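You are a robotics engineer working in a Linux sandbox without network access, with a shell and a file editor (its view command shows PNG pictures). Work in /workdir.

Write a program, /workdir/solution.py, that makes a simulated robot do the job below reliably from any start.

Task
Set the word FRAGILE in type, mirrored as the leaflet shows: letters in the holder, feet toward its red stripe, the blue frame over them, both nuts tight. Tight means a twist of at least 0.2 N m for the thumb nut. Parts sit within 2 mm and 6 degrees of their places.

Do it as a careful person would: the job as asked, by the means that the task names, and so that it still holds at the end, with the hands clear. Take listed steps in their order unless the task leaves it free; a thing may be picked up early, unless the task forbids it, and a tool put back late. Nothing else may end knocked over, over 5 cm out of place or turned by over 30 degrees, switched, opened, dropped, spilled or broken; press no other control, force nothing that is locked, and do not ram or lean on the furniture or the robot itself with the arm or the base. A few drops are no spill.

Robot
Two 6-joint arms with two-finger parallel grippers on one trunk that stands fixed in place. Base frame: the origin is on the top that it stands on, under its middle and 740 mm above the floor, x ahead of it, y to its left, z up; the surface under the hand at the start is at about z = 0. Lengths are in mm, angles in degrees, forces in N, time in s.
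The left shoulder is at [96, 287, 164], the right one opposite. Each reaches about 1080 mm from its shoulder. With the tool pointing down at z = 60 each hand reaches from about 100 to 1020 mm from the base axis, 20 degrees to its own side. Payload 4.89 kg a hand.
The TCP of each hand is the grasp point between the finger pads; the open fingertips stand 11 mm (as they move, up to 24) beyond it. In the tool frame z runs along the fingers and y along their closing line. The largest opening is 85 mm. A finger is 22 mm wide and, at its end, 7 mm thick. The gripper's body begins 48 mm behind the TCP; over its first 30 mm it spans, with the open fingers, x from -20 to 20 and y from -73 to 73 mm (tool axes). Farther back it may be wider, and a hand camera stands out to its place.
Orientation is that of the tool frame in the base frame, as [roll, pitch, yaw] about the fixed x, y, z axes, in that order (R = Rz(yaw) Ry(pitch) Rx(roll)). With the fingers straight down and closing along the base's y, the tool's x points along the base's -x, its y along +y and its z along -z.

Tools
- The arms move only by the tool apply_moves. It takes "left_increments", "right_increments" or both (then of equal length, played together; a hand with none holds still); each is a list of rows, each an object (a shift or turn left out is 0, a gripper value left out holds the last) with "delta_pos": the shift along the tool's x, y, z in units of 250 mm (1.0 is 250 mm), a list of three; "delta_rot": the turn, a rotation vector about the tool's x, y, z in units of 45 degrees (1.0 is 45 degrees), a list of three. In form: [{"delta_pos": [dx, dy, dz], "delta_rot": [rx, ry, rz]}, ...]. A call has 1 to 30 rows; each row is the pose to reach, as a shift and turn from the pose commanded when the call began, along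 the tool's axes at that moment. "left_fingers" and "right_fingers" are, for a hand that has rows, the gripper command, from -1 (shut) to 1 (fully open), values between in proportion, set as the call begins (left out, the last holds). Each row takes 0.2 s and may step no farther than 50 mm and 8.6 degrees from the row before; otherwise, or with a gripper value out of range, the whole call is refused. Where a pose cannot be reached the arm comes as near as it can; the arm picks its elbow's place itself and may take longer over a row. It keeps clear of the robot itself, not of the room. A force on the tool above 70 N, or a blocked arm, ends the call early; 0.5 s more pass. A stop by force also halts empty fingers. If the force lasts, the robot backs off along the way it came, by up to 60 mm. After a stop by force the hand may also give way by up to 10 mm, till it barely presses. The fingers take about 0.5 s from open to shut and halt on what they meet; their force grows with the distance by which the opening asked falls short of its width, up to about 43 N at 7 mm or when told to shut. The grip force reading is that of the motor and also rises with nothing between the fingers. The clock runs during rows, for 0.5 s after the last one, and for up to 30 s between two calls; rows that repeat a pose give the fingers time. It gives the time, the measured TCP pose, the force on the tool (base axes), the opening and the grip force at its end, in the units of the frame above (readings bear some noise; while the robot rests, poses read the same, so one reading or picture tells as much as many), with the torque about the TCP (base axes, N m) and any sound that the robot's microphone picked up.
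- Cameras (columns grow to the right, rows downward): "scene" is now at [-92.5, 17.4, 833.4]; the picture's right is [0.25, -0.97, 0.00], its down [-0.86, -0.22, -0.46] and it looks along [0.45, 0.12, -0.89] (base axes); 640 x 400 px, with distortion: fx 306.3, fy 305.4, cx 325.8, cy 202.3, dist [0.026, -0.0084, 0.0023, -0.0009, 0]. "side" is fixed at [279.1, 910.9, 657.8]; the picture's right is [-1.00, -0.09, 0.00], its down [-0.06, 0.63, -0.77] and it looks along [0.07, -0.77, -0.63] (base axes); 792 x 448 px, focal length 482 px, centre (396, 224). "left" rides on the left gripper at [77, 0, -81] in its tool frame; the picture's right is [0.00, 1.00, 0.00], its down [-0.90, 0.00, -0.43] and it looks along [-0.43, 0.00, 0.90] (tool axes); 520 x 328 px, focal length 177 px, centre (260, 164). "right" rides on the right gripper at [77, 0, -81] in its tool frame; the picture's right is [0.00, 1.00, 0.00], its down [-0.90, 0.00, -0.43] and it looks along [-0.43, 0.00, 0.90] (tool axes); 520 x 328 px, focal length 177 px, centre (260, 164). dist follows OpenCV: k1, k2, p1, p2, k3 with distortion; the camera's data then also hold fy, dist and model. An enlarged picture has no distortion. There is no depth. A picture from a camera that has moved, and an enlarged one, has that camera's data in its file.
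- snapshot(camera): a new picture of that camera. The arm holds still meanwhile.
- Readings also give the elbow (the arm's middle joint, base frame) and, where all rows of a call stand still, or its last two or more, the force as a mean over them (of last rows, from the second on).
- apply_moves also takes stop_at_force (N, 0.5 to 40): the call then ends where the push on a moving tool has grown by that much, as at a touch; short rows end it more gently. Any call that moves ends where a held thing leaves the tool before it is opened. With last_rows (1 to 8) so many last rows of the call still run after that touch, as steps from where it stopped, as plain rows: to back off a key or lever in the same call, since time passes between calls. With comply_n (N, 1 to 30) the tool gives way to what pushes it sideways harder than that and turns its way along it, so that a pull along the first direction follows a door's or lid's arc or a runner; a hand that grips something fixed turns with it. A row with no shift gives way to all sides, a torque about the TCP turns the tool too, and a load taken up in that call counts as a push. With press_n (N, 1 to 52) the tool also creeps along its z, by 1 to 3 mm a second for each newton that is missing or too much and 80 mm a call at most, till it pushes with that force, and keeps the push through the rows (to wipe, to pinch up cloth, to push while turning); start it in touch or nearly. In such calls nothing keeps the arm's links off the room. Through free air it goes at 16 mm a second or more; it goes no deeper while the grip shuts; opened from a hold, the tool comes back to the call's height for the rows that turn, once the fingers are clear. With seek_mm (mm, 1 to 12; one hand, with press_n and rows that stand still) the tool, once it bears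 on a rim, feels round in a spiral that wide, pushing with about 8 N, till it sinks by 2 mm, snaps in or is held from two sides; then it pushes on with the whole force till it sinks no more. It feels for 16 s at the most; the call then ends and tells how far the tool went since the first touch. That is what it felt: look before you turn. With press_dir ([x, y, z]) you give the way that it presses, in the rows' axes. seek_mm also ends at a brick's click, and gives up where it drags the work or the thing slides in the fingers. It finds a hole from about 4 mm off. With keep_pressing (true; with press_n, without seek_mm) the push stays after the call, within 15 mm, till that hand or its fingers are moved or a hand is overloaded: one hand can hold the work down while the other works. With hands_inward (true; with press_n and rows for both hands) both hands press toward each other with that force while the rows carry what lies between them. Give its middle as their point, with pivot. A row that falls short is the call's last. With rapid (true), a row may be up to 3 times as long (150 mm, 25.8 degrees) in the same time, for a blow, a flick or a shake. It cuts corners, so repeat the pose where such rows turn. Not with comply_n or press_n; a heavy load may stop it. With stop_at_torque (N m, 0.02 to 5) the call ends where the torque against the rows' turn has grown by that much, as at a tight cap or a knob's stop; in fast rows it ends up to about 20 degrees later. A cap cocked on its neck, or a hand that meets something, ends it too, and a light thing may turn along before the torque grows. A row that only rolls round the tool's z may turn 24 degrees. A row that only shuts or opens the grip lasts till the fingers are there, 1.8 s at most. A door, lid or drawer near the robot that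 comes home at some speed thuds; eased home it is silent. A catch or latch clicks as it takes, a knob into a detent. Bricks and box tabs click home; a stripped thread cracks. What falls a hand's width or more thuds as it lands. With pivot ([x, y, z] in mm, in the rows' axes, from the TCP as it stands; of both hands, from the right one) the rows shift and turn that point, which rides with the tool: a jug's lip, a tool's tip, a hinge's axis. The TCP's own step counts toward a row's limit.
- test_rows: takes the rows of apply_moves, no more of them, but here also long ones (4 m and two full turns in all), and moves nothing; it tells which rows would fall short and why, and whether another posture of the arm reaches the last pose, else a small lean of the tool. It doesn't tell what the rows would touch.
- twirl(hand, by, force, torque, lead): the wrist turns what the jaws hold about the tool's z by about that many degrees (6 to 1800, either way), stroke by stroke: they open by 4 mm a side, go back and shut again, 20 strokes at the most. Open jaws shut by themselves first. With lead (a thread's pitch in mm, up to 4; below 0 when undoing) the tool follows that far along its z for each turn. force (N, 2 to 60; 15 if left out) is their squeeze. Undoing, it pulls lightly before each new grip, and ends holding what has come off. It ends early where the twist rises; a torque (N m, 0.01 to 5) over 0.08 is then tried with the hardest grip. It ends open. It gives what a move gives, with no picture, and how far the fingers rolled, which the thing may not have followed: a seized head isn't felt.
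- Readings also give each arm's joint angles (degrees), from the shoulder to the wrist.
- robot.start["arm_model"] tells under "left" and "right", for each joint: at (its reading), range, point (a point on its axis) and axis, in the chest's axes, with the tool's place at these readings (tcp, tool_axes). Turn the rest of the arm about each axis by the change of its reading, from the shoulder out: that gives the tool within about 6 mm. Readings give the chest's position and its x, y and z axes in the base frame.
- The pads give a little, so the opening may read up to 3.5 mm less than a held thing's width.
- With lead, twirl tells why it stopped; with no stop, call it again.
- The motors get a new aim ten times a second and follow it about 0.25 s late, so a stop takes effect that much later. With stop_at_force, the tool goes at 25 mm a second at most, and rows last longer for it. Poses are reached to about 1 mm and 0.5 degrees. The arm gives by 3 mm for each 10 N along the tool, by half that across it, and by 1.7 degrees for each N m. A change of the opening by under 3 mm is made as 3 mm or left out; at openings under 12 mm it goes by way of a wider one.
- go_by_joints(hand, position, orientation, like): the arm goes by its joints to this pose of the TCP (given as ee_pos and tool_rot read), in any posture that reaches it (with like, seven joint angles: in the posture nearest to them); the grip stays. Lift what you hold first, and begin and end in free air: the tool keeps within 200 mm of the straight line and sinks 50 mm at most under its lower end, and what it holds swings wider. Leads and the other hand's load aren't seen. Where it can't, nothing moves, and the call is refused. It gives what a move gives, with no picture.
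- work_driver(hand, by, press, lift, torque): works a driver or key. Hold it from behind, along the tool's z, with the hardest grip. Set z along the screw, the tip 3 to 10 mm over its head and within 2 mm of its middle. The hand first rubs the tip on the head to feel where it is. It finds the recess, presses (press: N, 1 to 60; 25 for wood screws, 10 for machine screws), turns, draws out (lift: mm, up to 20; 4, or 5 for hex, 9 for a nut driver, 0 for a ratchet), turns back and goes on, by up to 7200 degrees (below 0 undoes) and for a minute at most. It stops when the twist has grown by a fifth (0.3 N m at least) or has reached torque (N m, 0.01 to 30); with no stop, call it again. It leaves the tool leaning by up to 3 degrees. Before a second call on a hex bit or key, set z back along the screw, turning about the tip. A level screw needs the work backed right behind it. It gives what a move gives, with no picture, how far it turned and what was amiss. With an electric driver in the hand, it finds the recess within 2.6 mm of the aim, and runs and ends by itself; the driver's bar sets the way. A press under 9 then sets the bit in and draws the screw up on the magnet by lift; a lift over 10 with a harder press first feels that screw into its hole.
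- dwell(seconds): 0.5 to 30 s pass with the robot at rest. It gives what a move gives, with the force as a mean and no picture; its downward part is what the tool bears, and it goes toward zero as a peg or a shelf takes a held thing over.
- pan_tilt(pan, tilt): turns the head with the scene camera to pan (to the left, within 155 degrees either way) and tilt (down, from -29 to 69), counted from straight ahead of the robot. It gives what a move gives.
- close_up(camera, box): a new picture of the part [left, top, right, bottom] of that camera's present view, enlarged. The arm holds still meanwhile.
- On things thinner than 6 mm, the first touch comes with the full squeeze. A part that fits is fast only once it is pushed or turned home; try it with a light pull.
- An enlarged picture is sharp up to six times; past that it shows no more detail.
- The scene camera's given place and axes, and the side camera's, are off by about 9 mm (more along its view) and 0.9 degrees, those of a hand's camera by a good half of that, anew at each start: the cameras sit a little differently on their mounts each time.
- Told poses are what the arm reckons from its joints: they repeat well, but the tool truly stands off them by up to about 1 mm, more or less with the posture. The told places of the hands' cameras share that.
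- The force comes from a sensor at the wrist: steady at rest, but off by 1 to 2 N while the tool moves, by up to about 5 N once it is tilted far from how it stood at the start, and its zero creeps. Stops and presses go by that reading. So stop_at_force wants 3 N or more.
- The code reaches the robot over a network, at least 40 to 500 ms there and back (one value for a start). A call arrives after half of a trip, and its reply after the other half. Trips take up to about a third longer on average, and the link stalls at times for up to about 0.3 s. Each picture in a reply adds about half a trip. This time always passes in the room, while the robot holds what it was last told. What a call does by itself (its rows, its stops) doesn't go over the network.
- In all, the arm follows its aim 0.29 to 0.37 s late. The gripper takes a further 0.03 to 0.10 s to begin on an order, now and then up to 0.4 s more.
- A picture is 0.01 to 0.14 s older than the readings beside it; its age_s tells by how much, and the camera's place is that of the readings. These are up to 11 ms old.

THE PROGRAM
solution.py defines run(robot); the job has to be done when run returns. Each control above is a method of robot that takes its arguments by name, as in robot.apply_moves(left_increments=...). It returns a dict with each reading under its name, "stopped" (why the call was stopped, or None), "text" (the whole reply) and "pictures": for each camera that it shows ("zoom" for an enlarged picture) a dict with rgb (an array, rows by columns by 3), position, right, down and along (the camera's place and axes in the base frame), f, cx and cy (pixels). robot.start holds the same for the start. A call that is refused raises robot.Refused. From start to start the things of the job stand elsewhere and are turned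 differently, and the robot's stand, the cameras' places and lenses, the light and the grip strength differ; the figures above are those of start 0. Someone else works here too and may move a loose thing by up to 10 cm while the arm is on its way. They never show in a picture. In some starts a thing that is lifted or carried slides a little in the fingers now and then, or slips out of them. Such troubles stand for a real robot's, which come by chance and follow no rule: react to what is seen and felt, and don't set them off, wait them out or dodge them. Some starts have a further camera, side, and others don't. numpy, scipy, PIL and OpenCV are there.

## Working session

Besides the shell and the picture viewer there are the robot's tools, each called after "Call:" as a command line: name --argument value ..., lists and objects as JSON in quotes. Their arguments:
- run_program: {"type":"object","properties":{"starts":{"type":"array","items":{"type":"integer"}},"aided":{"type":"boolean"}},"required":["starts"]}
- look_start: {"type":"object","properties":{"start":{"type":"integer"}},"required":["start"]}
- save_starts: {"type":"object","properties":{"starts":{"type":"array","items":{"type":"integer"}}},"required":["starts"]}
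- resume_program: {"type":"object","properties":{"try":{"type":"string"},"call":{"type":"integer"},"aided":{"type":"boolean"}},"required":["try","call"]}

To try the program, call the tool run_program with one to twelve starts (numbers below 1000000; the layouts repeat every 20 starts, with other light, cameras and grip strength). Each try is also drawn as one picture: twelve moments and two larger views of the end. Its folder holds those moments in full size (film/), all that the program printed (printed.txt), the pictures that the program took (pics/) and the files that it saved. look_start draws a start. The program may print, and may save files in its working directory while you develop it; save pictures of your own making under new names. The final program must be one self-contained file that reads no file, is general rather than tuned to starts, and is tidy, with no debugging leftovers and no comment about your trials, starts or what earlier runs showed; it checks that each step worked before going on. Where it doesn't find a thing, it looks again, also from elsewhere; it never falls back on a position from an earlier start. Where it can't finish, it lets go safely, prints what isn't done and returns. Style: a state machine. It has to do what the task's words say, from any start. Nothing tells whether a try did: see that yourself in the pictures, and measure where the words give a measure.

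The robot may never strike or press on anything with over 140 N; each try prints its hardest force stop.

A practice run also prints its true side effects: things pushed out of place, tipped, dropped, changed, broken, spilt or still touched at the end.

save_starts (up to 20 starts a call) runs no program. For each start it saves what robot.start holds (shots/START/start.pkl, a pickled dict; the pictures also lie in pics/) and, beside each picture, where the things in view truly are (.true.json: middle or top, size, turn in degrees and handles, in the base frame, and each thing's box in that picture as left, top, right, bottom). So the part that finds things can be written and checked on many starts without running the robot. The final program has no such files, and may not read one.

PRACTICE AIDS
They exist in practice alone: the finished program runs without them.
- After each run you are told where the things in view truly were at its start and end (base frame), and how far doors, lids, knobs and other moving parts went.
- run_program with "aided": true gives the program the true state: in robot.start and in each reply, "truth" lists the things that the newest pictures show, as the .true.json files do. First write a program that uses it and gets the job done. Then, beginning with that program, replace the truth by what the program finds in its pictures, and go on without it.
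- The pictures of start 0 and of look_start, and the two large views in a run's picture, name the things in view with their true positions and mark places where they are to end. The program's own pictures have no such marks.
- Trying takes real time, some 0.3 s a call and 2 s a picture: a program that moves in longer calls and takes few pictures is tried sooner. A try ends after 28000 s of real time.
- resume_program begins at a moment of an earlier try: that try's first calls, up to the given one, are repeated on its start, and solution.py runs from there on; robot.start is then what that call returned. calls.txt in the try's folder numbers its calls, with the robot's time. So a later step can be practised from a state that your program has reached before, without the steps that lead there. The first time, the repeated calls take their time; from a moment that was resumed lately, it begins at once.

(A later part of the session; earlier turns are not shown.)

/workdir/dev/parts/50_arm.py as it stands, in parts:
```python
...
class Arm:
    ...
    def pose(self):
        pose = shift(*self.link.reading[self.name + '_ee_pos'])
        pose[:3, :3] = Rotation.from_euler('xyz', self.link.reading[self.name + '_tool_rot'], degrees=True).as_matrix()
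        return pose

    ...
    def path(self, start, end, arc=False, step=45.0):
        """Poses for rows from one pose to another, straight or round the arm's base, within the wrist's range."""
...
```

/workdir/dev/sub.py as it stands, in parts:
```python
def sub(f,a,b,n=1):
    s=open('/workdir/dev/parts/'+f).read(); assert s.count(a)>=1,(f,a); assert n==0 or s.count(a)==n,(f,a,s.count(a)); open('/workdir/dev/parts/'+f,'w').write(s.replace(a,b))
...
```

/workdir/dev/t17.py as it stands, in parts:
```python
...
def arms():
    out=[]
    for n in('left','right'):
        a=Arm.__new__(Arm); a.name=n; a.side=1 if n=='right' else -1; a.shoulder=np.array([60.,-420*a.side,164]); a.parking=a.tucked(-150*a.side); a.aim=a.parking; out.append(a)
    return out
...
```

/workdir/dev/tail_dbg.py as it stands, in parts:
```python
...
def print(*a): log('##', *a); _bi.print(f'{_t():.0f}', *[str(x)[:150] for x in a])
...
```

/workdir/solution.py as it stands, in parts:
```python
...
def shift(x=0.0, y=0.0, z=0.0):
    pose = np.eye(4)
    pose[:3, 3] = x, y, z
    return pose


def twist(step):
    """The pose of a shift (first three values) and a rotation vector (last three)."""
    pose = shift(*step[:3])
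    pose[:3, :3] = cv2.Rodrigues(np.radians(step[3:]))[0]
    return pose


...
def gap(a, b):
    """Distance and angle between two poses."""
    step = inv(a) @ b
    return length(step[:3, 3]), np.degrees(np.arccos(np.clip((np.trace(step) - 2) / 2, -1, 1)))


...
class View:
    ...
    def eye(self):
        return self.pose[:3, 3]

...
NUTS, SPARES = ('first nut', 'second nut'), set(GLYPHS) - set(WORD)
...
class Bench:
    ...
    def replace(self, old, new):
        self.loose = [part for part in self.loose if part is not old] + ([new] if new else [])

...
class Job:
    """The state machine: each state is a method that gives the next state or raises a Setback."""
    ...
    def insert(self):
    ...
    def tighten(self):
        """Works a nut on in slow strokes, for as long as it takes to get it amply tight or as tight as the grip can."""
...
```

```bash
cd /workdir; sed -n '1,110p' solution.py; sed -n '1120,1330p' solution.py
```

```text
"""Sets FRAGILE in the type holder, lays the frame over it and tightens both thumb nuts.

Lengths are in mm, angles in degrees, and poses are 4 x 4 matrices in the base frame.
"""
import copy
import itertools
from collections import Counter
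from dataclasses import dataclass, replace
from enum import Enum

import cv2
import numpy as np
from scipy import ndimage
from scipy.spatial import ConvexHull
from scipy.spatial.transform import Rotation

WORD = 'FRAGILE'
X, Y, Z = np.eye(3)
inv = np.linalg.inv


class Setback(Exception):
    """A step didn't work."""


# ---------------------------------------------------------------- poses

def length(v):
    return np.linalg.norm(v, axis=-1)


def unit(v):
    return v / np.maximum(length(v), 1e-12)[..., None]


def cross(a, b):
    return np.array([a[1] * b[2] - a[2] * b[1], a[2] * b[0] - a[0] * b[2], a[0] * b[1] - a[1] * b[0]])


def shift(x=0.0, y=0.0, z=0.0):
    pose = np.eye(4)
    pose[:3, 3] = x, y, z
    return pose


def twist(step):
    """The pose of a shift (first three values) and a rotation vector (last three)."""
    pose = shift(*step[:3])
    pose[:3, :3] = cv2.Rodrigues(np.radians(step[3:]))[0]
    return pose


def untwist(pose):
    return np.r_[pose[:3, 3], Rotation.from_matrix(pose[:3, :3]).as_rotvec(degrees=True)]


def turn(axis, degrees):
    return twist(np.r_[0, 0, 0, axis * float(degrees)])


def axes(x, z, origin):
    """The pose with this z axis and an x axis as near as may be to the one given."""
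    y = unit(cross(z, x))
    pose = shift(*origin)
    pose[:3, :3] = np.column_stack([cross(y, z), y, z])
    return pose


def moved(pose, points):
    return np.asarray(points) @ pose[:3, :3].T + pose[:3, 3]


def gap(a, b):
    """Distance and angle between two poses."""
    step = inv(a) @ b
    return length(step[:3, 3]), np.degrees(np.arccos(np.clip((np.trace(step) - 2) / 2, -1, 1)))


def angle(a, b):
    return np.degrees(np.arccos(np.clip(a @ b, -1, 1)))


def level(degrees):
    return np.array([np.cos(np.radians(degrees)), np.sin(np.radians(degrees)), 0.0])


def levelled(pose):
    """The pose laid flat on the table."""
    return axes(pose[:3, 0], Z, pose[:3, 3] * (1, 1, 0))


def raised(pose, height):
    """The pose, lifted to this height if it is lower."""
    return shift(z=max(0.0, height - pose[2, 3])) @ pose


# ---------------------------------------------------------------- cameras

def camera_pose(picture):
    return axes(np.asarray(picture['right']), unit(np.asarray(picture['along'])), picture['position'])


class Camera:
    """A camera that rides on something; `error` is how it truly sits against the place that it tells."""

    def __init__(self, robot, name, carrier, spread):
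        self.robot, self.name, self.carrier, self.spread = robot, name, carrier, spread
        picture = robot.snapshot(camera=name)['pictures'][name]
        self.size = np.array(picture['rgb'].shape[1::-1], float)
        self.focal, self.centre = picture['f'], np.array([picture['cx'], picture['cy']])
        self.turns, self.shifts = back[:, :3, :3], back[:, :3, 3:]
        self.halves = np.array([half for _, half, _ in blocks], float)[..., None]
        self.radii = np.array([radius for _, _, radius in blocks], float)[:, None]

    def clearance(self, balls):
        out = np.abs(self.turns @ balls[:, :3].T + self.shifts) - self.halves
        distance = np.sqrt((np.maximum(out, 0) ** 2).sum(1)) + np.minimum(out.max(1), 0)
        return (distance - self.radii - balls[:, 3]).min()


class Link:
    """The robot and its latest readings."""

    def __init__(self, robot):
        self.robot, self.reading = robot, robot.start

    def call(self, control, **arguments):
        self.reading = getattr(self.robot, control)(**arguments)
        return self.reading['stopped']


class Arm:
    def __init__(self, link, name):
        self.link, self.name = link, name
        self.side = 1 if name == 'right' else -1
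        start = link.robot.start
        self.shoulder = np.add(start['arm_model'][name]['point'][0], start['chest position'])
        self.aim = self.pose
        self.parking = self.tucked(-150 * self.side)
        self.camera = Camera(link.robot, name, lambda: self.pose, (5, 5, 5, 0.6, 0.6, 0.6))

    @property
    def pose(self):
        pose = shift(*self.link.reading[self.name + '_ee_pos'])
        pose[:3, :3] = Rotation.from_euler('xyz', self.link.reading[self.name + '_tool_rot'], degrees=True).as_matrix()
        return pose

    @property
    def opening(self):
        return self.link.reading[self.name + '_width']

    @property
    def force(self):
        return np.array(self.link.reading[self.name + '_wrist_force'])

    @property
    def torque(self):
        """About the vertical."""
        return self.link.reading[self.name + '_moment'][2]

    @property
    def parked(self):
        return gap(self.aim, self.parking)[0] < 20

    def plane(self, place, along):
        """The wrist's centre, the heading of the arm's plane and the direction of the wrist link in it."""
        wrist = place - HAND_LENGTH * along
        x, y, _ = wrist - self.shoulder
        heading = np.degrees(np.arctan2(y, x) - self.side * np.arcsin(min(WRIST_OFFSET / np.hypot(x, y), 1)))
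        return wrist, heading, unit(cross(along, level(heading + 90)))

    def roll(self, pose):
        """The angle of the last joint."""
        link = self.plane(pose[:3, 3], pose[:3, 2])[2]
        return np.degrees(np.arctan2(link @ pose[:3, 1], -link @ pose[:3, 0]))

    def rolled(self, place, along, roll):
        return axes(-self.plane(place, along)[2], along, place) @ turn(Z, roll)

    def tucked(self, heading):
        """A high pose near the arm's base, in which it can swing round freely."""
        place = self.shoulder + 380 * level(heading) + self.side * WRIST_OFFSET * level(heading + 90)
        return self.rolled(np.r_[place[:2], SAFE_HEIGHT], -Z, 0)

    def posture(self, pose):
        """The wrist's centre, heading, the forearm's end in the arm's plane and its distance from the shoulder."""
        wrist, heading, link = self.plane(pose[:3, 3], pose[:3, 2])
        end = wrist - WRIST_LINK * link - self.side * WRIST_OFFSET * level(heading + 90)
        return wrist, heading, end, length(end - self.shoulder)

    def strain(self, pose):
        """How awkward a pose is for this arm; infinite where it is out of reach."""
        _, heading, end, stretch = self.posture(pose)
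        lean, roll = angle(pose[:3, 2], -Z), abs(self.roll(pose))
        behind = (end - self.shoulder) @ level(heading) < 20
        if behind or not 162 < stretch < 800 or lean > 66 or roll > 169 or abs(heading) > 165:
            return np.inf
        return (lean / 30) ** 2 + max(0, 215 - stretch) / 25 + max(0, stretch - 740) / 30 + max(0, roll - 150) / 20

    def link_balls(self, pose):
        """Wrist and forearm, and the upper arm, as balls in the base frame."""
        wrist, heading, end, stretch = self.posture(pose)
        along, aside = (end - self.shoulder) / stretch, level(heading + 90)
        run = np.clip((stretch ** 2 + UPPER_ARM ** 2 - FOREARM ** 2) / (2 * stretch), 0, UPPER_ARM)
        elbow = self.shoulder + run * along + np.sqrt(UPPER_ARM ** 2 - run ** 2) * cross(along, aside)
        offset = self.side * WRIST_OFFSET * aside
        lower = np.vstack([wrist, end + offset, np.linspace(end, elbow, 7)])
        upper = np.linspace(self.shoulder, elbow, 7) + offset
        return np.c_[lower, np.full(9, 55)], np.c_[upper, np.full(7, 66)]

    def balls(self, pose, hand):
        return np.vstack([np.c_[moved(pose, hand[:, :3]), hand[:, 3]], self.link_balls(pose)[0]])

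    def path(self, start, end, arc=False, step=45.0):
        """Poses for rows from one pose to another, straight or round the arm's base, within the wrist's range."""
        rolls = self.roll(start), self.roll(end)
        polar = [np.log(complex(*(pose[:3, 3] - self.shoulder)[:2])) for pose in (start, end)]
        steady = gap(start, end)[1] < 20 and abs(rolls[1] - rolls[0]) < 90 and not arc
        rotation = untwist(inv(start) @ end) * [0, 0, 0, 1, 1, 1]

        def at(share):
            between = start + share * (end - start)
            place = between[:3, 3]
            if steady:
                return shift(*(place - start[:3, 3])) @ start @ twist(share * rotation)
            if arc:
                spot = np.exp(polar[0] + share * (polar[1] - polar[0]))
                place[:2] = self.shoulder[:2] + [spot.real, spot.imag]
            return self.rolled(place, unit(between[:3, 2]), rolls[0] + share * (rolls[1] - rolls[0]))

        shares = np.linspace(0, 1, 2 if steady else 17)
        samples = [at(share) for share in shares]
        rows = np.cumsum([0] + [max(*np.divide(gap(a, b), (step, 7.6)), 1e-6) for a, b in zip(samples, samples[1:])])
        count = int(np.ceil(rows[-1]))
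        return [at(share) for share in np.interp(np.arange(1, count + 1) / count * rows[-1], rows, shares)]

    def legs(self, corners, arcs=()):
        pairs = enumerate(zip(corners, corners[1:]))
        return [self.path(a, b, k in arcs) for k, (a, b) in pairs if max(gap(a, b)) > 0.01]

    def high_road(self, start, end, height=SAFE_HEIGHT):
        """Legs that rise, draw the hand in, swing it round and reach out again."""
        drawn_in = [self.tucked(self.side * min(self.side * self.posture(pose)[1], 30)) for pose in (start, end)]
        return self.legs([start, raised(start, height), *drawn_in, raised(end, height), end], [2])

    def best_road(self, start, end, room, hand):
        """The high road that comes least near to things and to the end of the arm's reach."""
        def risk(pose):
            return max(0, 12 - room.clearance(self.balls(pose, hand))) + max(0, self.posture(pose)[3] - 790)

        roads = (self.high_road(start, end, height) for height in HEIGHTS[2:])
        return min(roads, key=lambda legs: sum(map(risk, sum(legs, []))))

    def routes(self, start, end, room, hand):
        """Clear ways between two poses as lists of legs: straight and curved, as low as may be, then the high road."""
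        ends = [(pose[:3, 3], room.clearance(self.balls(pose, hand)) - 1) for pose in (start, end)]

        def clear(pose):
            margin = min(12, *(least + 0.1 * length(pose[:3, 3] - place) for place, least in ends))
            return room.clearance(self.balls(pose, hand)) >= margin

        def passable(legs):
            poses = [start] + sum(legs, [])
            halves = [shift(*(b - a)[:3, 3] / 2) @ a for a, b in zip(poses, poses[1:])]
            return all(np.isfinite(self.strain(pose)) for pose in poses[3:]) and all(map(clear, poses + halves))

        bends = [[], [1]] if all(self.side * self.posture(pose)[1] > -100 for pose in (start, end)) else []
        for height in HEIGHTS:
            for arcs in list(bends):
                legs = self.legs([start, raised(start, height), raised(end, height), end], arcs)
                if passable(legs):
                    bends.remove(arcs)
                    yield legs
        yield from itertools.islice(filter(passable, (self.high_road(start, end, h) for h in HEIGHTS[2:])), 1)

    def rows(self, poses):
        rows, rotation = [], np.zeros(3)
        for pose in poses:
            step = untwist(inv(self.aim) @ pose)
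            rotation = min((step[3:], step[3:] - 360 * unit(step[3:])), key=lambda way: length(way - rotation))
            rows.append({'delta_pos': (step[:3] / 250).tolist(), 'delta_rot': (rotation / 45).tolist()})
        return {self.name + '_increments': rows}

    def can_follow(self, legs):
        """Asks the robot whether it gets through these legs without meeting itself."""
        stride = sum(map(len, legs)) // (29 - len(legs)) + 1
        poses = [pose for leg in legs for pose in leg[::-stride][::-1]]
        try:
            return not poses or 'every row is in reach' in self.link.robot.test_rows(**self.rows(poses))['text']
        except self.link.robot.Refused:
            return False

    def settle(self, aim):
        """Keeps track of the commanded pose, from which the rows count and which the readings only round."""
        step = untwist(inv(aim) @ self.pose)
        step[:3] *= 1 if length(step[:3]) > 1.3 else 0.3
        step[3:] *= 1 if length(step[3:]) > 0.8 else 0.3
        self.aim = aim @ twist(step)

    def play(self, poses, **options):
        """Plays the poses as rows; gives the reason if the robot stopped early."""
        for first in range(0, len(poses), 20):
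            part = poses[first:first + 20]
            stopped = self.link.call('apply_moves', **self.rows(part), **options)
            self.settle(part[-1])
            if stopped or gap(self.pose, part[-1])[0] > 15:
                return stopped or 'it fell short'
        return None

    def follow(self, legs):
        for leg in legs:
            stopped = self.play(leg)
            if stopped:
                raise Setback(f'the {self.name} arm stopped: {stopped}')

    def go(self, pose, step=45.0):
        self.follow([self.path(self.aim, pose, step=step)])

    def feel(self, pose, step, force):
        """Moves toward a pose till the hand meets something; tells whether it did."""
        return bool(self.play(self.path(self.aim, pose, step=step), stop_at_force=force))
```

```bash
cd /workdir; sed -n '1560,2086p' solution.py
```

```text
        goals = [(rank / 6, resting(shape, turn(Z, yaw) @ attitude, spot))
                 for rank, spot in enumerate(spots) for yaw in range(0, 360, 30)]
        if plan.part.kind == 'frame':
            goals += [(-1, pose) for pose in self.bench.on_risers()]
        for cost, goal in goals:
            cost += plan.cost + self.effort(arm, goal @ plan.grip, plan.grasp)
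            if np.isfinite(cost):
                plans.append(replace(plan, cost=cost, goal=goal))
        room, hand = self.room(arm, -1.5, without=plan.part), hand_balls(plan.opening)
        body = np.c_[shape.points[::5], np.zeros(len(shape.points[::5]))]
        for plan in sorted(plans, key=lambda plan: plan.cost)[:40]:
            balls = [arm.balls(plan.goal @ plan.grip @ shift(z=-back), hand) for back in (0, 25, 50)]
            balls.append(np.c_[moved(plan.goal, body[:, :3]) + 3 * Z, body[:, 3]])
            if room.clearance(np.vstack(balls)) > 2:
                yield plan

    def by_stages(self, part, floor, stages):
        """The best plan that sets a part down from where it gets to its place with fewer stages, or None."""
        spots, plans = self.free_spots(part), []
        leans = [0] if part.kind == 'frame' else range(-165, 181, 15)
        for plan in self.picks(part, floor, self.grips(part, floor, leans)):
            attitudes = [turn(plan.grip[:3, 1], way) for way in TILTS[stages]]
            if len(plans) < 16:
                plans += [option for attitude in attitudes
                          for option in itertools.islice(self.set_downs(plan, attitude, spots), 2)]
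        for plan in sorted(plans, key=lambda plan: plan.cost):
            staged = replace(part, pose=plan.goal)
            self.bench.replace(part, staged)
            onward = (part.kind == 'letter' and stages == 1) or self.plan(staged, stages - 1)
            self.bench.replace(staged, part)
            if onward:
                return replace(plan, cost=plan.cost + STAGE * stages)
        return None

    def clear_away(self, part):
        """The best plan that brings a part onto the bare table by any grip at all, or None."""
        spots = self.free_spots(part)
        picks = itertools.islice(self.picks(part, 2.1, self.rough_grips(part), 0.5), 12)
        return next((option for plan in picks for attitude in (np.eye(4), part.pose)
                     for option in self.set_downs(plan, attitude, spots)), None)

    def plan(self, part, stages):
        """A plan that needs this many stops off the holder, or None. The fingertips stay high if they can."""
        if stages > 1 and part.kind == 'frame':
            return None
        lowest = moved(part.pose, SHAPES[part.kind].corners)[:, 2].min()
        for floor in (BOARD_HEIGHT + 1, 1.5)[:1 + (lowest < 3)]:
            plan = self.by_stages(part, floor, stages) if stages else self.into_holder(part, floor)
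            if plan:
                return plan
        return None

    def best(self, parts):
        plans = []
        for stages in range(len(TILTS) + 1):
            plans += filter(None, (self.plan(part, stages) for part in parts))
            if any(plan.cost < STAGE * (stages + 1) + 2 for plan in plans):
                break
        return min(plans or filter(None, map(self.clear_away, parts)), key=lambda plan: plan.cost, default=None)


# ---------------------------------------------------------------- the job

State = Enum('State', 'SURVEY TAKE_STOCK CHOOSE SEARCH INSPECT APPROACH PICK CARRY SET_DOWN ALIGN INSERT CHECK '
                      'RUN_DOWN TIGHTEN VERIFY RECOVER GIVE_UP DONE')
MOST_SETBACKS, MOST_STEPS, MOST_SECONDS = 18, 600, 4200
MOST_ATTEMPTS, MOST_TIGHTENINGS = 4, 2    # at putting one part in, and at one nut
MOST_ROUNDS, MOST_TURN = 10, 90           # of strokes, and of degrees, in one tightening
LEAD, NUT_FLATS = 1.0, 24.0               # the pitch of the studs' thread; the opening on a nut's flats
SEAT_TORQUE, AMPLE_TORQUE, LEAST_TORQUE = 0.3, 0.27, 0.21    # N m


class Job:
    """The state machine: each state is a method that gives the next state or raises a Setback."""

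    def __init__(self, robot):
        self.link = Link(robot)
        self.arms = [Arm(self.link, name) for name in ('left', 'right')]
        self.bench = Bench()
        self.planner = Planner(self.bench, self.arms)
        self.head = self.head_views = self.side_views = self.sighted = None
        self.part = self.plan = self.label = None
        self.views = []                       # of the part that is to be taken
        self.gripped = self.descent = None    # the grip as it was taken; the tool's way from over a place into it
        self.stale = False                    # whether the table has to be surveyed anew
        self.tightenings = Counter()
        self.holding, self.swept, self.attempts = False, False, 0

    def run(self):
        state, setbacks = State.SURVEY, 0
        for step in itertools.count():
            try:
                state = getattr(self, state.name.lower())()
            except Exception as setback:    # whatever went wrong, the hands have to come clear
                print(f'{state.name}: {setback}')
                setbacks += 1
                state = State.DONE if state is State.GIVE_UP else State.RECOVER
            if state is State.DONE:
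                return
            if setbacks > MOST_SETBACKS or step > MOST_STEPS or self.link.reading['time_s'] > MOST_SECONDS:
                state = State.GIVE_UP

    # ---- moving and looking

    def park(self, arm):
        if arm.parked:
            return
        legs = arm.high_road(arm.aim, arm.parking)
        if self.bench.leaflet is not None:
            way = arm.aim, arm.parking, self.planner.room(arm, CLUTTER), hand_balls(arm.opening)
            legs = next(filter(arm.can_follow, arm.routes(*way)), None) or arm.best_road(*way)
        arm.follow(legs)

    def travel(self, arm, pose, hand=None):
        """Takes a hand to a pose by a clear way; tells whether there was one."""
        room = self.planner.room(arm, CLUTTER, doubt=6 if self.bench.holder is not None else 25)
        for legs in arm.routes(arm.aim, pose, room, hand_balls(arm.opening) if hand is None else hand):
            for other in self.arms:
                if other is not arm:
                    self.park(other)
            if arm.can_follow(legs):
                self.arm = arm
                arm.follow(legs)
                return True
        return False

    def calibrate_camera(self, arm):
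        if not arm.camera.calibrated:
            arm.set_fingers(OPEN)
            view = arm.camera.look(moved(arm.pose, -30 * Z), 1.6)
            arm.camera.calibrated = calibrate(view, OPEN) > 0.72
        return arm.camera.calibrated

    def look_at(self, target, distance, zoom, side=None, arm=None):
        """A hand camera's view of a target, from above or from a side, or None if no hand gets there."""
        options = [(cost + self.planner.switch(each) + 3 * (each is not (arm or each)), each, pose)
                   for each in self.arms for cost, pose in each.viewpoints(target, distance, side)]
        rooms, tried = {each: self.planner.room(each, CLUTTER, doubt=20) for each in self.arms}, []
        for _, each, pose in sorted(options, key=lambda option: option[0]):
            fresh = len(tried) < 12 and all(other is not each or gap(old, pose)[1] > 35 for other, old in tried)
            if fresh and rooms[each].clearance(each.balls(pose, hand_balls(OPEN))) > 6:
                if self.travel(each, pose) and self.calibrate_camera(each):
                    return each.look(target, zoom)
                tried.append((each, pose))
        return None

    def head_tiles(self):
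        """Enlarged views of the head camera that cover the table."""
        if self.head is None:
            self.link.call('pan_tilt', pan=0, tilt=62)
            self.head = Camera(self.link.robot, 'scene', lambda: np.eye(4), (20, 20, 20, 0.08, 0.08, 0.9))
        head = self.head
        pixels = head.pixels(grid(range(0, 661, 30), range(-510, 631, 30))).reshape(-1, 2)
        zoom = min(6, 1600 / head.focal)
        size, overlap = head.size / zoom, 0.074 * head.focal
        low, high = np.maximum(pixels.min(0), 0), np.minimum(pixels.max(0), head.size)
        counts = np.ceil((high - low - overlap) / (size - overlap)).astype(int)
        centres = np.array(list(itertools.product(*map(np.linspace, low + size / 2, high - size / 2, counts))))
        return [head.enlarge(centre, zoom) for centre in centres
                if (np.abs(pixels - centre) < (size - overlap) / 2).all(1).any()]

    def holder_views(self, pose):
        """Measures the holder from both its sides and tells its ends apart by the stripe; gives the views."""
        bench, sides = self.bench, sorted((pose[:3, 1], -pose[:3, 1]), key=lambda side: side[0])
        views = [self.look_at(moved(pose, 20 * Z), 200, 1.3, unit(Z + 0.6 * side)) for side in sides]
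        views = list(filter(None, views))
        fits = bench.agree_on_holder(pose, views)
        matches = [(view, found.pose) for view, found in zip(views, fits) if found.share > 0.38]
        if not matches:
            raise Setback("the holder wasn't found")
        views, sights = zip(*matches)
        poses = [levelled(np.mean(sights, 0)) @ turn(Z, way) for way in (0, 180)]
        for view, sight in zip(views, sights):
            view.told = poses[0] @ inv(sight) @ view.told
        redness = [stripe_redness(pose, views) for pose in poses]
        redness = [0.35 if value is None else value for value in redness]
        if abs(redness[0] - redness[1]) > 0.2:
            bench.holder = poses[np.argmax(redness)]
        elif bench.holder is not None and gap(poses[0], bench.holder)[1] < 45:
            bench.holder = poses[0]
        else:
            raise Setback("the holder's stripe wasn't found")
        return views

    def identify(self, part, side, arm):
        """Takes a close look at a part from one side; gives the part as it turns out to be, or None."""
        frame = part.kind == 'frame'
        view = self.look_at(part.middle, 230 if frame else 175, 1.3 if frame else 2.2, side, arm)
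        if view is None:
            return None
        self.views = [view]
        if frame:
            found = refit(part, [view], 25)
            return found if found and found.share > 0.55 else None
        if part.stray:
            self.views = [*self.side_views, view]
            return refit(part, self.views, 6, self.bench.cover)
        spot = part.middle * (1, 1, 0) + self.bench.ground(part.middle) * Z
        found = recognise(view, spot, 14, self.bench.taken(but=part))
        if found and found.kind == 'letter' and found.pose[2, 2] > -0.5:
            facing = self.look_at(found.middle, 190, 2.6, unit(found.pose[:3, 2] + 0.8 * Z))
            found = facing and refit(found, [view, facing], 6)
            found = found and (named(found, facing) or found)
            self.views = [facing, view]
        return found

    def see_holder(self, view, screens):
        """The holder's pose as one close view shows it."""
        found = self.bench.find_holder(self.bench.holder, view, screens)
        if found is None:
            raise Setback("the holder isn't where it was")
        self.bench.holder = levelled(found.pose)
        return found.pose

    def see_held(self, view):
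        """Measures how the part sits in the fingers; gives its pose, or None if it isn't seen there."""
        kind = self.plan.part.kind
        found = in_fingers(kind, self.gripped, view)
        if found.share < 0.5:
            return None
        pose = shift(*unit(view.eye - found.pose[:3, 3]) * (0.3 if kind == 'nut' else 1.1)) @ found.pose
        self.plan.grip = inv(pose) @ view.tool    # from so near, a part seems a little farther off than it is
        return pose

    def seen_in_place(self, label, views):
        """A part's pose in the holder's frame, or None; one that should be there gets a second, closer look."""
        bench = self.bench
        pose = bench.seated(label, views, read=label not in bench.fitted)
        if pose is None and label in bench.fitted:
            view = self.look_at(moved(bench.holder @ PLACES[label], 10 * Z), 190, 1.1 if label == 'frame' else 1.8)
            if view:
                self.see_holder(view, [])
                pose = bench.seated(label, [view], read=False)
        return pose

    def held_middle(self):
        return moved(self.arm.pose @ inv(self.plan.grip), SHAPES[self.plan.part.kind].middle)

    def lower(self, height):
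        """Lowers the held part till it touches, which is expected at about this height."""
        arm = self.arm
        drop = moved(arm.aim @ inv(self.plan.grip), SHAPES[self.plan.part.kind].corners)[:, 2].min() - height
        resting_pose = shift(z=-drop) @ arm.aim
        if not arm.feel(shift(z=min(drop, 14)) @ resting_pose, 4, 5):
            arm.feel(shift(z=-6) @ resting_pose, 1.5, 4)

    def let_go(self, slack):
        """Opens the fingers a little and draws them back."""
        arm = self.arm
        arm.set_fingers(min(arm.opening + slack, OPEN))
        self.holding = False
        if arm.play(arm.path(arm.aim, arm.aim @ shift(z=-55), step=20)):
            arm.go(shift(z=40) @ arm.aim, 20)

    def stroke_rounds(self, zero):
        """Strokes a gripped nut on; after each round gives the turn so far, the twist in it and the twist at rest.

        The pads twist hardest just as they lift off the nut's flats, so each stroke sweeps only that angle, and the
        opening tells how far the nut has followed. The twist that stays at rest is the least that the nut holds.
        """
        arm, start, turned, advance = self.arm, self.arm.aim, 0.0, 3.0
        while True:
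            twists = []
            for _ in range(7):
                turned += advance
                stroke = [start @ turn(Z, turned - back) for back in np.linspace(4.5, 0, 10)]
                arm.follow([stroke * 2])
                twists.append(arm.torque - zero)
                advance = np.clip(4 * (NUT_FLATS + 1 - arm.opening), -2, 2.5)
            arm.follow([stroke[:5]])
            yield turned, np.mean(twists), arm.resting_torque(6) - zero

    # ---- the states

    def survey(self):
        for arm in self.arms:
            self.park(arm)
            arm.set_fingers(OPEN)
        self.head_views, self.swept, self.stale = self.head_tiles(), False, False
        bench, overview = self.bench, Overview(self.head_views)
        frame = bench.sight_frame(overview) if bench.wanted == ['frame'] else None
        if frame and bench.on_holder(frame):    # it hides the holder, so it has to come off first
            bench.list_parts(overview)
            return State.CHOOSE
        self.sighted = bench.sight_holder(overview)
        return State.TAKE_STOCK

    def take_stock(self):
        bench = self.bench
        self.side_views = views = self.holder_views(levelled(self.sighted))
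        labels = [*bench.fitted, *bench.wanted]
        for step in reversed(STEPS):
            for label in (label for label in step if label in labels):
                bench.record(label, self.seen_in_place(label, views))
            if any(label in bench.fitted for label in step):
                break    # what lies under a fitted part can't have left
        sighted = min((self.sighted @ turn(Z, way) for way in (0, 180)), key=lambda pose: gap(pose, bench.holder)[1])
        view = self.head_views[0]
        self.head.error = inv(view.told) @ bench.holder @ inv(sighted) @ view.pose
        fit(bench.assembly, bench.holder, self.head_views, FIXED, (2, 1.5, 1, 1, 0.7, 0.7), camera=self.head)
        bench.list_parts(Overview(self.head_views), bench.strays(views) if len(views) > 1 else [])
        return State.CHOOSE

    def choose(self):
        bench = self.bench
        if self.stale:
            return State.SURVEY
        self.label, self.plan = None, self.planner.best([part for part in bench.loose if part.stray])
        if self.plan:
            self.part = self.plan.part
            return State.INSPECT
        self.label = next((label for label in bench.slack_nuts if self.tightenings[label] < MOST_TIGHTENINGS), None)
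        if self.label:
            return State.RUN_DOWN
        if not bench.wanted:
            return State.VERIFY
        self.plan = self.planner.best([part for part in bench.loose if bench.labels(part)])
        if self.plan is None:
            return State.SEARCH
        self.part = self.plan.part
        return State.INSPECT

    def search(self):
        """Looks with a hand at what the head couldn't tell, and then all over the table."""
        bench = self.bench
        doubtful = [part for part in bench.loose if part.kind == 'letter' or bench.labels(part)]
        self.plan, self.part = None, next((part for part in doubtful if not part.inspected), None)
        if self.part:
            return State.INSPECT
        self.plan = self.planner.best([part for part in doubtful if bench.needs(part)])
        if self.plan:
            self.part = self.plan.part
            return State.INSPECT
        if bench.unclear:
            spot = bench.unclear.pop(0)
            view = self.look_at(spot + 17 * Z, 175, 2.2)
            bench.replace(None, view and recognise(view, spot, 22, bench.taken()))
        elif not self.swept:
            self.swept = True
            targets = grid((160, 330, 480), (450, 160, -130, -400)).reshape(-1, 3)
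            views = filter(None, (self.look_at(target, 290, 1.3) for target in targets))
            bench.collect(Overview(list(views)), np.False_)
        else:
            raise Setback(f"no part that can be taken was found for: {', '.join(bench.wanted)}")
        return State.CHOOSE

    def inspect(self):
        """A first close look at the part, from another side than the one from which it is to be taken."""
        bench, plan, part = self.bench, self.plan, self.part
        arm, across = (plan.arm, plan.grasp[:3, 1]) if plan else (self.arm, Y)
        sides = sorted((unit(Z + 0.45 * way * across) for way in (-1, 1)), key=lambda side: min(
            (cost for cost, _ in arm.viewpoints(part.middle, 175, side)), default=np.inf))
        found = next(filter(None, (self.identify(part, side, plan and arm) for side in sides)), None)
        bench.replace(part, None)
        if found is None:
            bench.refuted.append(part.middle)
            raise Setback(f"the {part.kind} isn't where it was seen")
        for label in bench.labels(found):
            if length(found.pose[:3, 3] - moved(bench.holder, PLACES[label][:3, 3])) < 9:
                self.label = label
                if self.confirm(self.views[-1]):
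                    return State.CHOOSE
        self.part = replace(found, inspected=True)
        bench.replace(None, self.part)
        return State.APPROACH if bench.needs(self.part) else State.CHOOSE

    def approach(self):
        """Brings the open hand before the part and looks once more, at the part and at its neighbours."""
        bench, arrived, looks = self.bench, None, 0
        for _ in range(12):
            self.plan = plan = self.planner.best([self.part])
            if plan is None:
                return State.CHOOSE
            arm = plan.arm
            there = arrived is arm and max(gap(arm.aim, plan.standoff)) < 14
            if not there and not self.travel(arm, plan.standoff):
                self.planner.failures.append((arm, plan.grasp, np.inf))
                continue
            if not self.calibrate_camera(arm):
                raise Setback(f"the {arm.name} camera doesn't see its fingers")
            arm.set_fingers(plan.opening)
            if there or (arrived is arm and looks > 2):
                return State.PICK
            view = arm.look(self.part.middle, 1.1 if self.part.kind == 'frame' else 2.2)
            arrived, views, looks = arm, self.views + [view], looks + 1
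            found = refit(self.part, views, 6, bench.cover)
            if found is None:
                raise Setback(f"the {self.part.kind} isn't where it was seen")
            bench.replace(self.part, found)
            self.part = found
            for other in bench.loose:
                if other is not found and other.kind != 'frame' and length(other.middle - found.middle) < 80:
                    bench.replace(other, refit(other, views, 8) or other)
        raise Setback(f'no way to the {self.part.kind} was found')

    def pick(self):
        arm, plan = self.arm, self.plan
        lifted, room = plan.over(plan.part.pose), self.planner.room(arm, CLUTTER, without=plan.part)
        if not arm.can_follow([[plan.grasp], [lifted]]):
            self.planner.failures.append((arm, plan.grasp, np.inf))
            return State.APPROACH
        if not any(arm.can_follow([[lifted], *legs, [plan.goal @ plan.grip]])
                   for legs in arm.routes(lifted, plan.over(plan.goal), room, plan.balls())):
            self.planner.failures += [(arm, plan.goal @ plan.grip, 6), (arm, plan.grasp, 4)]
            return State.APPROACH
        self.planner.failures.append((arm, plan.grasp, 3))
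        arm.go(plan.standoff)
        if arm.feel(plan.grasp, 5, 8) and gap(arm.pose, plan.grasp)[0] > 2.5:
            raise Setback('the fingers met something')
        arm.set_fingers(0)
        least, most = (4, plan.opening - 1) if plan.rough else (plan.width - 3.7, plan.width + 1.7)
        if not least < arm.opening < most:
            raise Setback(f'the fingers missed the {plan.part.kind}')
        self.holding, self.label, self.gripped, self.attempts = True, plan.label, plan.grip, 0
        self.stale = plan.rough or plan.part.stray or (plan.part.kind == 'frame' and not plan.label)
        self.bench.replace(plan.part, None)
        return State.CARRY

    def carry(self):
        arm, plan = self.arm, self.plan
        arm.go(plan.over(plan.part.pose), 20)
        if not self.travel(arm, plan.over(plan.goal), plan.balls()):
            raise Setback(f'there is no way on with the {plan.part.kind}')
        return State.ALIGN if plan.label else State.SET_DOWN

    def set_down(self):
        """Sets the part down off the holder, to be taken anew."""
        arm, plan = self.arm, self.plan
        self.see_held(arm.look(self.held_middle(), 1.15 if plan.part.kind == 'frame' else 1.8))
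        pose, hand = plan.goal @ plan.grip, hand_balls(plan.opening)
        if np.isfinite(arm.strain(pose)) and self.planner.room(arm, -1).clearance(arm.balls(pose, hand)) > 1:
            arm.go(plan.over(plan.goal))
        self.lower(moved(plan.goal, SHAPES[plan.part.kind].corners)[:, 2].min())
        self.bench.replace(None, replace(plan.part, pose=arm.pose @ inv(plan.grip), inspected=False))
        self.let_go(SLACK)
        return State.CHOOSE

    def align(self):
        """Brings the part right over its place, seeing both in one picture."""
        arm, plan, shape = self.arm, self.plan, SHAPES[self.plan.part.kind]
        for _ in range(4):
            view = arm.look(self.held_middle() - 16 * Z, 1.15 if plan.label == 'frame' else 1.8)
            held = self.see_held(view)
            if held is None or angle(held[:3, 2], -view.tool[:3, 2]) > 25:
                raise Setback(f"the {plan.part.kind} doesn't sit right in the fingers")
            holder = self.see_holder(view, [(shape, held)])
            plan.goal = min((holder @ seat for seat in seats(plan.label)), key=lambda goal: gap(goal, held)[1])
            if plan.part.kind == 'nut':
                plan.goal = axes(held[:3, 0], Z, self.bench.find_stud(plan.label, holder, view, [(shape, held)])[:3, 3])
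            self.descent = inv(view.tool) @ plan.goal @ plan.grip
            underside = shape.corners[shape.corners[:, 2] < 0.1]
            miss = moved(held, underside) - moved(plan.goal, underside)
            if length(miss[:, :2]).max() < 1.2:
                break
            seat = arm.aim @ self.descent
            arm.go(shift(z=HOVER - plan.goal[2, 3]) @ seat)
            self.descent = inv(arm.aim) @ seat
        return State.INSERT

    def insert(self):
        arm, plan = self.arm, self.plan
        seat = arm.aim @ self.descent
        first_touch, seated, force = {'frame': (30, 2.5, 14), 'nut': (12, 7.4, 5)}.get(plan.part.kind, (10, 2.2, 8))
        if not arm.feel(shift(z=first_touch) @ seat, 5, 6):
            arm.feel(shift(z=-2.5) @ seat, 1.5, force)
        height = arm.pose[2, 3] - seat[2, 3]
        if height > seated:
            self.attempts += 1
            arm.go(shift(z=HOVER - plan.goal[2, 3]) @ seat, 10)
            if self.attempts == MOST_ATTEMPTS:
                raise Setback(f'the {plan.label} stops {height:.0f} mm above its place')
            return State.ALIGN
        if plan.part.kind == 'nut':
            self.bench.record(plan.label, shift(z=height) @ PLACES[plan.label])
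            arm.set_fingers(plan.width + 11)
            self.holding = False
            return State.RUN_DOWN
        self.let_go(11)
        return State.CHECK

    def confirm(self, view):
        """Records the part that is being fitted if the view shows it in its place; tells whether it does."""
        bench, label = self.bench, self.label
        self.see_holder(view, [(SHAPES[kind_of(label)], bench.holder @ PLACES[label])])
        bench.record(label, bench.seated(label, [view]))
        return label in bench.fitted

    def check(self):
        label, holder = self.label, self.bench.holder
        middle = moved(holder @ PLACES[label], SHAPES[kind_of(label)].middle)
        zoom = 1.1 if label == 'frame' else 1.8
        if not self.confirm(self.arm.look(middle, zoom)):
            view = self.look_at(middle, 190, zoom, unit(Z - 0.6 * holder[:3, 1] * np.sign(holder[0, 1])))
            if not (view and self.confirm(view)):
                raise Setback(f"the {label} isn't in its place")
        self.stale |= self.bench.wanted == ['frame']    # the word is read once more before the frame goes over it
        return State.CHOOSE

    def run_down(self):
        """Spins a nut down its stud till it bears on the frame."""
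        bench, label = self.bench, self.label
        above = PLACES[label][:3, 3] + (6.5 + finger_reach(25)) * Z
        if length(self.arm.aim[:3, 3] - moved(bench.holder, above)) > 25:
            options = [(arm, arm.rolled(moved(bench.holder, above + 50 * Z), -Z, roll))
                       for arm in self.arms for roll in (-90, 0, 90)]
            options.sort(key=lambda option: self.planner.effort(*option))
            if not any(self.travel(arm, pose) and self.calibrate_camera(arm) for arm, pose in options):
                raise Setback(f'no hand gets to the {label}')
            self.arm.set_fingers(40)
            self.see_holder(self.arm.look(moved(bench.holder, above - 24 * Z), 1.8), [])
        arm, centre = self.arm, moved(bench.holder, above)
        for _ in range(4):
            pose = arm.rolled(centre, -Z, arm.roll(arm.aim))
            if arm.feel(pose, 5, 10) and gap(arm.pose, pose)[0] > 3:
                raise Setback(f'the fingers met something at the {label}')
            stopped = self.link.call('twirl', hand=arm.name, by=1800, lead=LEAD, torque=SEAT_TORQUE)
            arm.aim = arm.pose
            centre[:2] = arm.pose[:2, 3]
            if stopped:
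                break
        if arm.opening < 20:
            raise Setback(f"the {label} isn't between the fingers")
        return State.TIGHTEN

    def tighten(self):
        """Works a nut on in slow strokes, for as long as it takes to get it amply tight or as tight as the grip can."""
```

```bash
cd /workdir; sed -n '1330,1375p' solution.py; cat /tmp/exp.py | head -120; grep -n "\.force\b" solution.py dev/tail_dbg.py; cat dev/mk.sh
```

```text
        return bool(self.play(self.path(self.aim, pose, step=step), stop_at_force=force))

    def set_fingers(self, opening):
        if abs(opening - self.opening) > 2:
            self.play([self.aim] * 3, **{self.name + '_fingers': float(opening) / 42.5 - 1})

    def resting_torque(self, count):
        """The mean of so many readings of the torque, once the hand has come to rest."""
        torques = []
        for _ in range(count + 1):
            self.link.call('dwell', seconds=0.5)
            torques.append(self.torque)
        return np.mean(torques[1:])

    def look(self, point, zoom):
        view = self.camera.look(point, zoom)
        view.screens = [(finger_screen(self.opening), view.tool)]
        return view

    def viewpoints(self, target, distance, side=None):
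        """Poses from which the camera sees a target, the best first: from above, or from the side given."""
        options = []
        for yaw, lean, off_axis in itertools.product(range(0, 360, 15), (0, -20, 20), (15, 26, 40)):
            pose = axes(level(yaw), -Z, (0, 0, 0)) @ turn(Y, lean)
            sight = pose[:3, :3] @ turn(Y, -off_axis)[:3, 2]
            pose[:3, 3] = target - distance * sight - moved(pose, self.camera.mount[:3, 3])
            cost = self.strain(pose) + abs(self.roll(pose) - self.roll(self.aim)) / 300 + abs(off_axis - 18) / 15
            options.append((cost + (0 if side is None else angle(-sight, side) / 8), pose))
        return sorted((option for option in options if np.isfinite(option[0])), key=lambda option: option[0])


# ---------------------------------------------------------------- choosing a grip

STANDOFF = 75.0    # how far back along the fingers an approach begins
HOVER = 68.0       # the height at which a part's underside is carried
CLUTTER = 44.0     # the height of the loose parts
SLACK = 15.0       # how much wider than a part the fingers open
STAGE = 10.0       # the cost of a stop on the table
TILTS = {1: [0], 2: [-90, 90], 3: [180]}    # how a part is set down when it has so many stops before it


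@dataclass(eq=False)
class Faces:
    """Two opposite faces by which a part can be held."""
    across: np.ndarray
    width: float
STEPS = 'GR', ['frame'], NUTS
MOST_SETBACKS = 3
_ORDER = [None]
_run0 = run
def run(robot):
    h = [t for t in robot.start['truth'] if 'holder' in t['name']][0]['centre']
    _ORDER[0] = 'ABCABC' if abs(h[1] - 16) < 2 else 'CBACBA' if abs(h[1] - 6) < 2 else 'AAABCA'
    rows = [{}] * 6
    r = robot.apply_moves(left_increments=rows, right_increments=rows, left_fingers=-1, right_fingers=-1)
    _bi.print('shut on nothing', r['left_gripper_force'], r['right_gripper_force'], _ORDER[0])
    robot.apply_moves(left_increments=rows[:3], right_increments=rows[:3], left_fingers=1, right_fingers=1)
    _run0(robot)
def _exp(j):
    arm, link = j.arm, j.link
    R = link.robot
    def yaw():
        tr = R.snapshot(camera=arm.name)['truth']
        n = [t['yaw'] for t in tr if 'nut' in t['name'] and t['centre'][2] > 25]
        h = [t['yaw'] for t in tr if 'holder' in t['name']]
        return n, h
    def M(): return link.reading[arm.name + '_moment'][2] - zero
    if arm.roll(arm.aim) > 30: arm.go(arm.aim @ turn(Z, -120))
    zero = arm.resting_torque(3)
    log('X start', yaw())
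    arm.set_fingers(0)
    log('X grip', arm.name, link.reading[arm.name + '_gripper_force'], arm.opening, yaw())
    base, at = arm.aim, 0.0
    def rows(ways): arm.follow([[base @ turn(Z, w) for w in ways]])
    for _ in range(13):
        if arm.opening < 24.6: break
        rows([at + 2, at + 4]); at += 4
        log('X seek', at, arm.opening, round(M(), 2))
    for kind in _ORDER[0]:
        for k in range(6):
            at += 2.5 if arm.opening < 24.6 else 1.0 if arm.opening < 25.0 else 0 if arm.opening < 25.4 else -2
            if kind == 'A': ways = list(np.arange(-4.5, 0.1, 0.5)) * 2
            if kind == 'B': ways = list(np.linspace(-4.5, 0, 20))
            if kind == 'C': ways = list(np.linspace(-7, 0, 5)) * 4
            rows([at + w for w in ways])
            m = M()
            log('X', kind, at, round(arm.roll(arm.pose) - arm.roll(base), 1), arm.opening, round(m, 2), link.reading[arm.name + '_gripper_force'], yaw())
        rows([at - 5] + list(at + np.linspace(-5, -3, 5)))
        m = M(); rest = arm.resting_torque(5) - zero
        log('X rest', arm.opening, round(m, 2), round(rest, 3))
        rows(list(at + np.linspace(-3, 0, 5)))
    arm.set_fingers(36)
    log('X open', yaw())
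    for t in (0.4, 0.6):
        link.call('twirl', hand=arm.name, by=150, lead=LEAD, torque=t, force=60)
        log('X twirl', t, yaw())
    return State.DONE
Job.tighten = _exp
_pick0 = Job.pick
def _pk2(j):
    s = _pick0(j); log('X pick', j.arm.name, j.link.reading[j.arm.name + '_gripper_force'], j.arm.opening); return s
Job.pick = _pk2
_run1 = Job.run
def _limited(j):
    c = j.link.call
    def call(control, **k):
        if j.link.reading['time_s'] > 830: raise SystemExit
        return c(control, **k)
    j.link.call = call
    try: _run1(j)
    except SystemExit: pass
Job.run = _limited
_oh = Bench.on_holder
Bench.on_holder = lambda b, p: b.holder is not None and _oh(b, p)
_chk = Job.check
def _chk2(j):
    s = _chk(j); j.stale = False; return s
Job.check = _chk2
dev/tail_dbg.py:52:_wrap(Arm, 'feel', lambda r, a, p, *x: f'{r} to {_p(p)} at {_p(a.pose)} F {a.force}')
#!/bin/bash
# mk.sh [extra python lines]: builds solution.py with the debug tail;  mk.sh final: clean file
cd /workdir/dev
if [ "$1" = final ]; then cat parts/*.py > ../solution.py; else { cat parts/*.py tail_dbg.py; echo "$1"; } > ../solution.py; fi
python -m pyflakes ../solution.py 2>/dev/null; python -c "import ast;ast.parse(open('/workdir/solution.py').read())"; wc -l ../solution.py
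```

```bash
cd /workdir/dev && PYTHONPATH=. python - <<'E'
from sub import sub
sub('parts/50_arm.py', """    @property
    def force(self):
        return np.array(self.link.reading[self.name + '_wrist_force'])

""", "")
s=open('tail_dbg.py').read()
s=s.replace("F {a.force}", "F {a.link.reading[a.name + \"_wrist_force\"]}")
open('tail_dbg.py','w').write(s)
E
bash mk.sh final; cd /workdir; cat > /tmp/mock_t.py <<'E'
import sys, pickle, glob, numpy as np
sys.path.insert(0,'/workdir')
import solution as S
from scipy.spatial.transform import Rotation
start=pickle.load(open(sorted(glob.glob('/workdir/shots/*/start.pkl'))[0],'rb'))
class R:
    class Refused(Exception): pass
    def __init__(s, cap):
        s.start=start; s.r=dict(start); s.r['stopped']=None; s.cap=cap; s.calls=0; s.t=0
        s.pose=S.shift(*start['right_ee_pos']); s.pose[:3,:3]=Rotation.from_euler('xyz',start['right_tool_rot'],degrees=True).as_matrix()
        s.w=36
    def snapshot(s,camera): return start
    def out(s):
        r=dict(s.r); r['right_ee_pos']=s.pose[:3,3].tolist(); r['right_tool_rot']=Rotation.from_matrix(s.pose[:3,:3]).as_euler('xyz',degrees=True).tolist()
        r['right_width']=s.w; r['right_moment']=[0,0,s.cap if s.w<27 else 0]; r['time_s']=s.t; s.calls+=1; return r
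    def dwell(s,seconds): s.t+=seconds; return s.out()
    def apply_moves(s,right_increments,right_fingers=None,**k):
        prev=np.eye(4)
        for row in right_increments:
            T=S.twist(np.r_[np.array(row['delta_pos'])*250,np.array(row['delta_rot'])*45])
            d,a=S.gap(prev,T); assert d<=50 and a<=8.6,(d,a); prev=T
        s.pose=s.pose@prev; s.t+=0.2*len(right_increments)+0.5
        if right_fingers is not None: s.w=max(24.5,(right_fingers+1)*42.5)
        return s.out()
for cap in (0.3,0.23,0.15):
    r=R(cap); j=S.Job(r); j.arm=j.arms[1]; j.label=S.NUTS[0]
    j.link.reading=r.out()
    j.bench.holder=S.shift(*(r.pose[:3,3]-[123,0,45]))
    try: print(j.tighten(), r.calls, r.t, j.bench.tight, j.bench.slack_nuts)
    except S.Setback as e: print('setback',e, r.calls, r.t)
E
python /tmp/mock_t.py
```

```text
2150 ../solution.py
The first nut is tight: 0.30 N m in the last strokes, 0.30 N m at rest, after 15 degrees.
State.CHOOSE 24 42.900000000000006 {'first nut'} []
setback the first nut isn't tight: 0.23 N m in the last strokes, 0.23 N m at rest, after 99 degrees 114 261.90000000000003
setback the first nut isn't tight: 0.15 N m in the last strokes, 0.15 N m at rest, after 99 degrees 114 261.90000000000003
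Traceback (most recent call last):
  File "<stdin>", line 2, in <module>
  File "/workdir/dev/sub.py", line 2, in sub
    s=open('/workdir/dev/parts/'+f).read(); assert s.count(a)>=1,(f,a); assert n==0 or s.count(a)==n,(f,a,s.count(a)); open('/workdir/dev/parts/'+f,'w').write(s.replace(a,b))
      ~~~~^^^^^^^^^^^^^^^^^^^^^^^^^
FileNotFoundError: [Errno 2] No such file or directory: '/workdir/dev/parts/parts/50_arm.py'
```

```bash
cd /workdir/dev && PYTHONPATH=. python - <<'E'
from sub import sub
sub('50_arm.py', """    @property
    def force(self):
        return np.array(self.link.reading[self.name + '_wrist_force'])

""", "")
s=open('tail_dbg.py').read()
s=s.replace("F {a.force}", "F {a.link.reading[a.name + \"_wrist_force\"]}")
open('tail_dbg.py','w').write(s)
E
bash mk.sh final; cd /workdir; python /tmp/mock_t.py; rm -rf /tmp/parts_v8; cp -r dev/parts /tmp/parts_v8; cp solution.py /tmp/solution_v8.py; grep -n "open(\|imwrite\|truth\|np.save" solution.py
```

```text
2146 ../solution.py
The first nut is tight: 0.30 N m in the last strokes, 0.30 N m at rest, after 15 degrees.
State.CHOOSE 24 42.900000000000006 {'first nut'} []
setback the first nut isn't tight: 0.23 N m in the last strokes, 0.23 N m at rest, after 99 degrees 114 261.90000000000003
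setback the first nut isn't tight: 0.15 N m in the last strokes, 0.15 N m at rest, after 99 degrees 114 261.90000000000003
```

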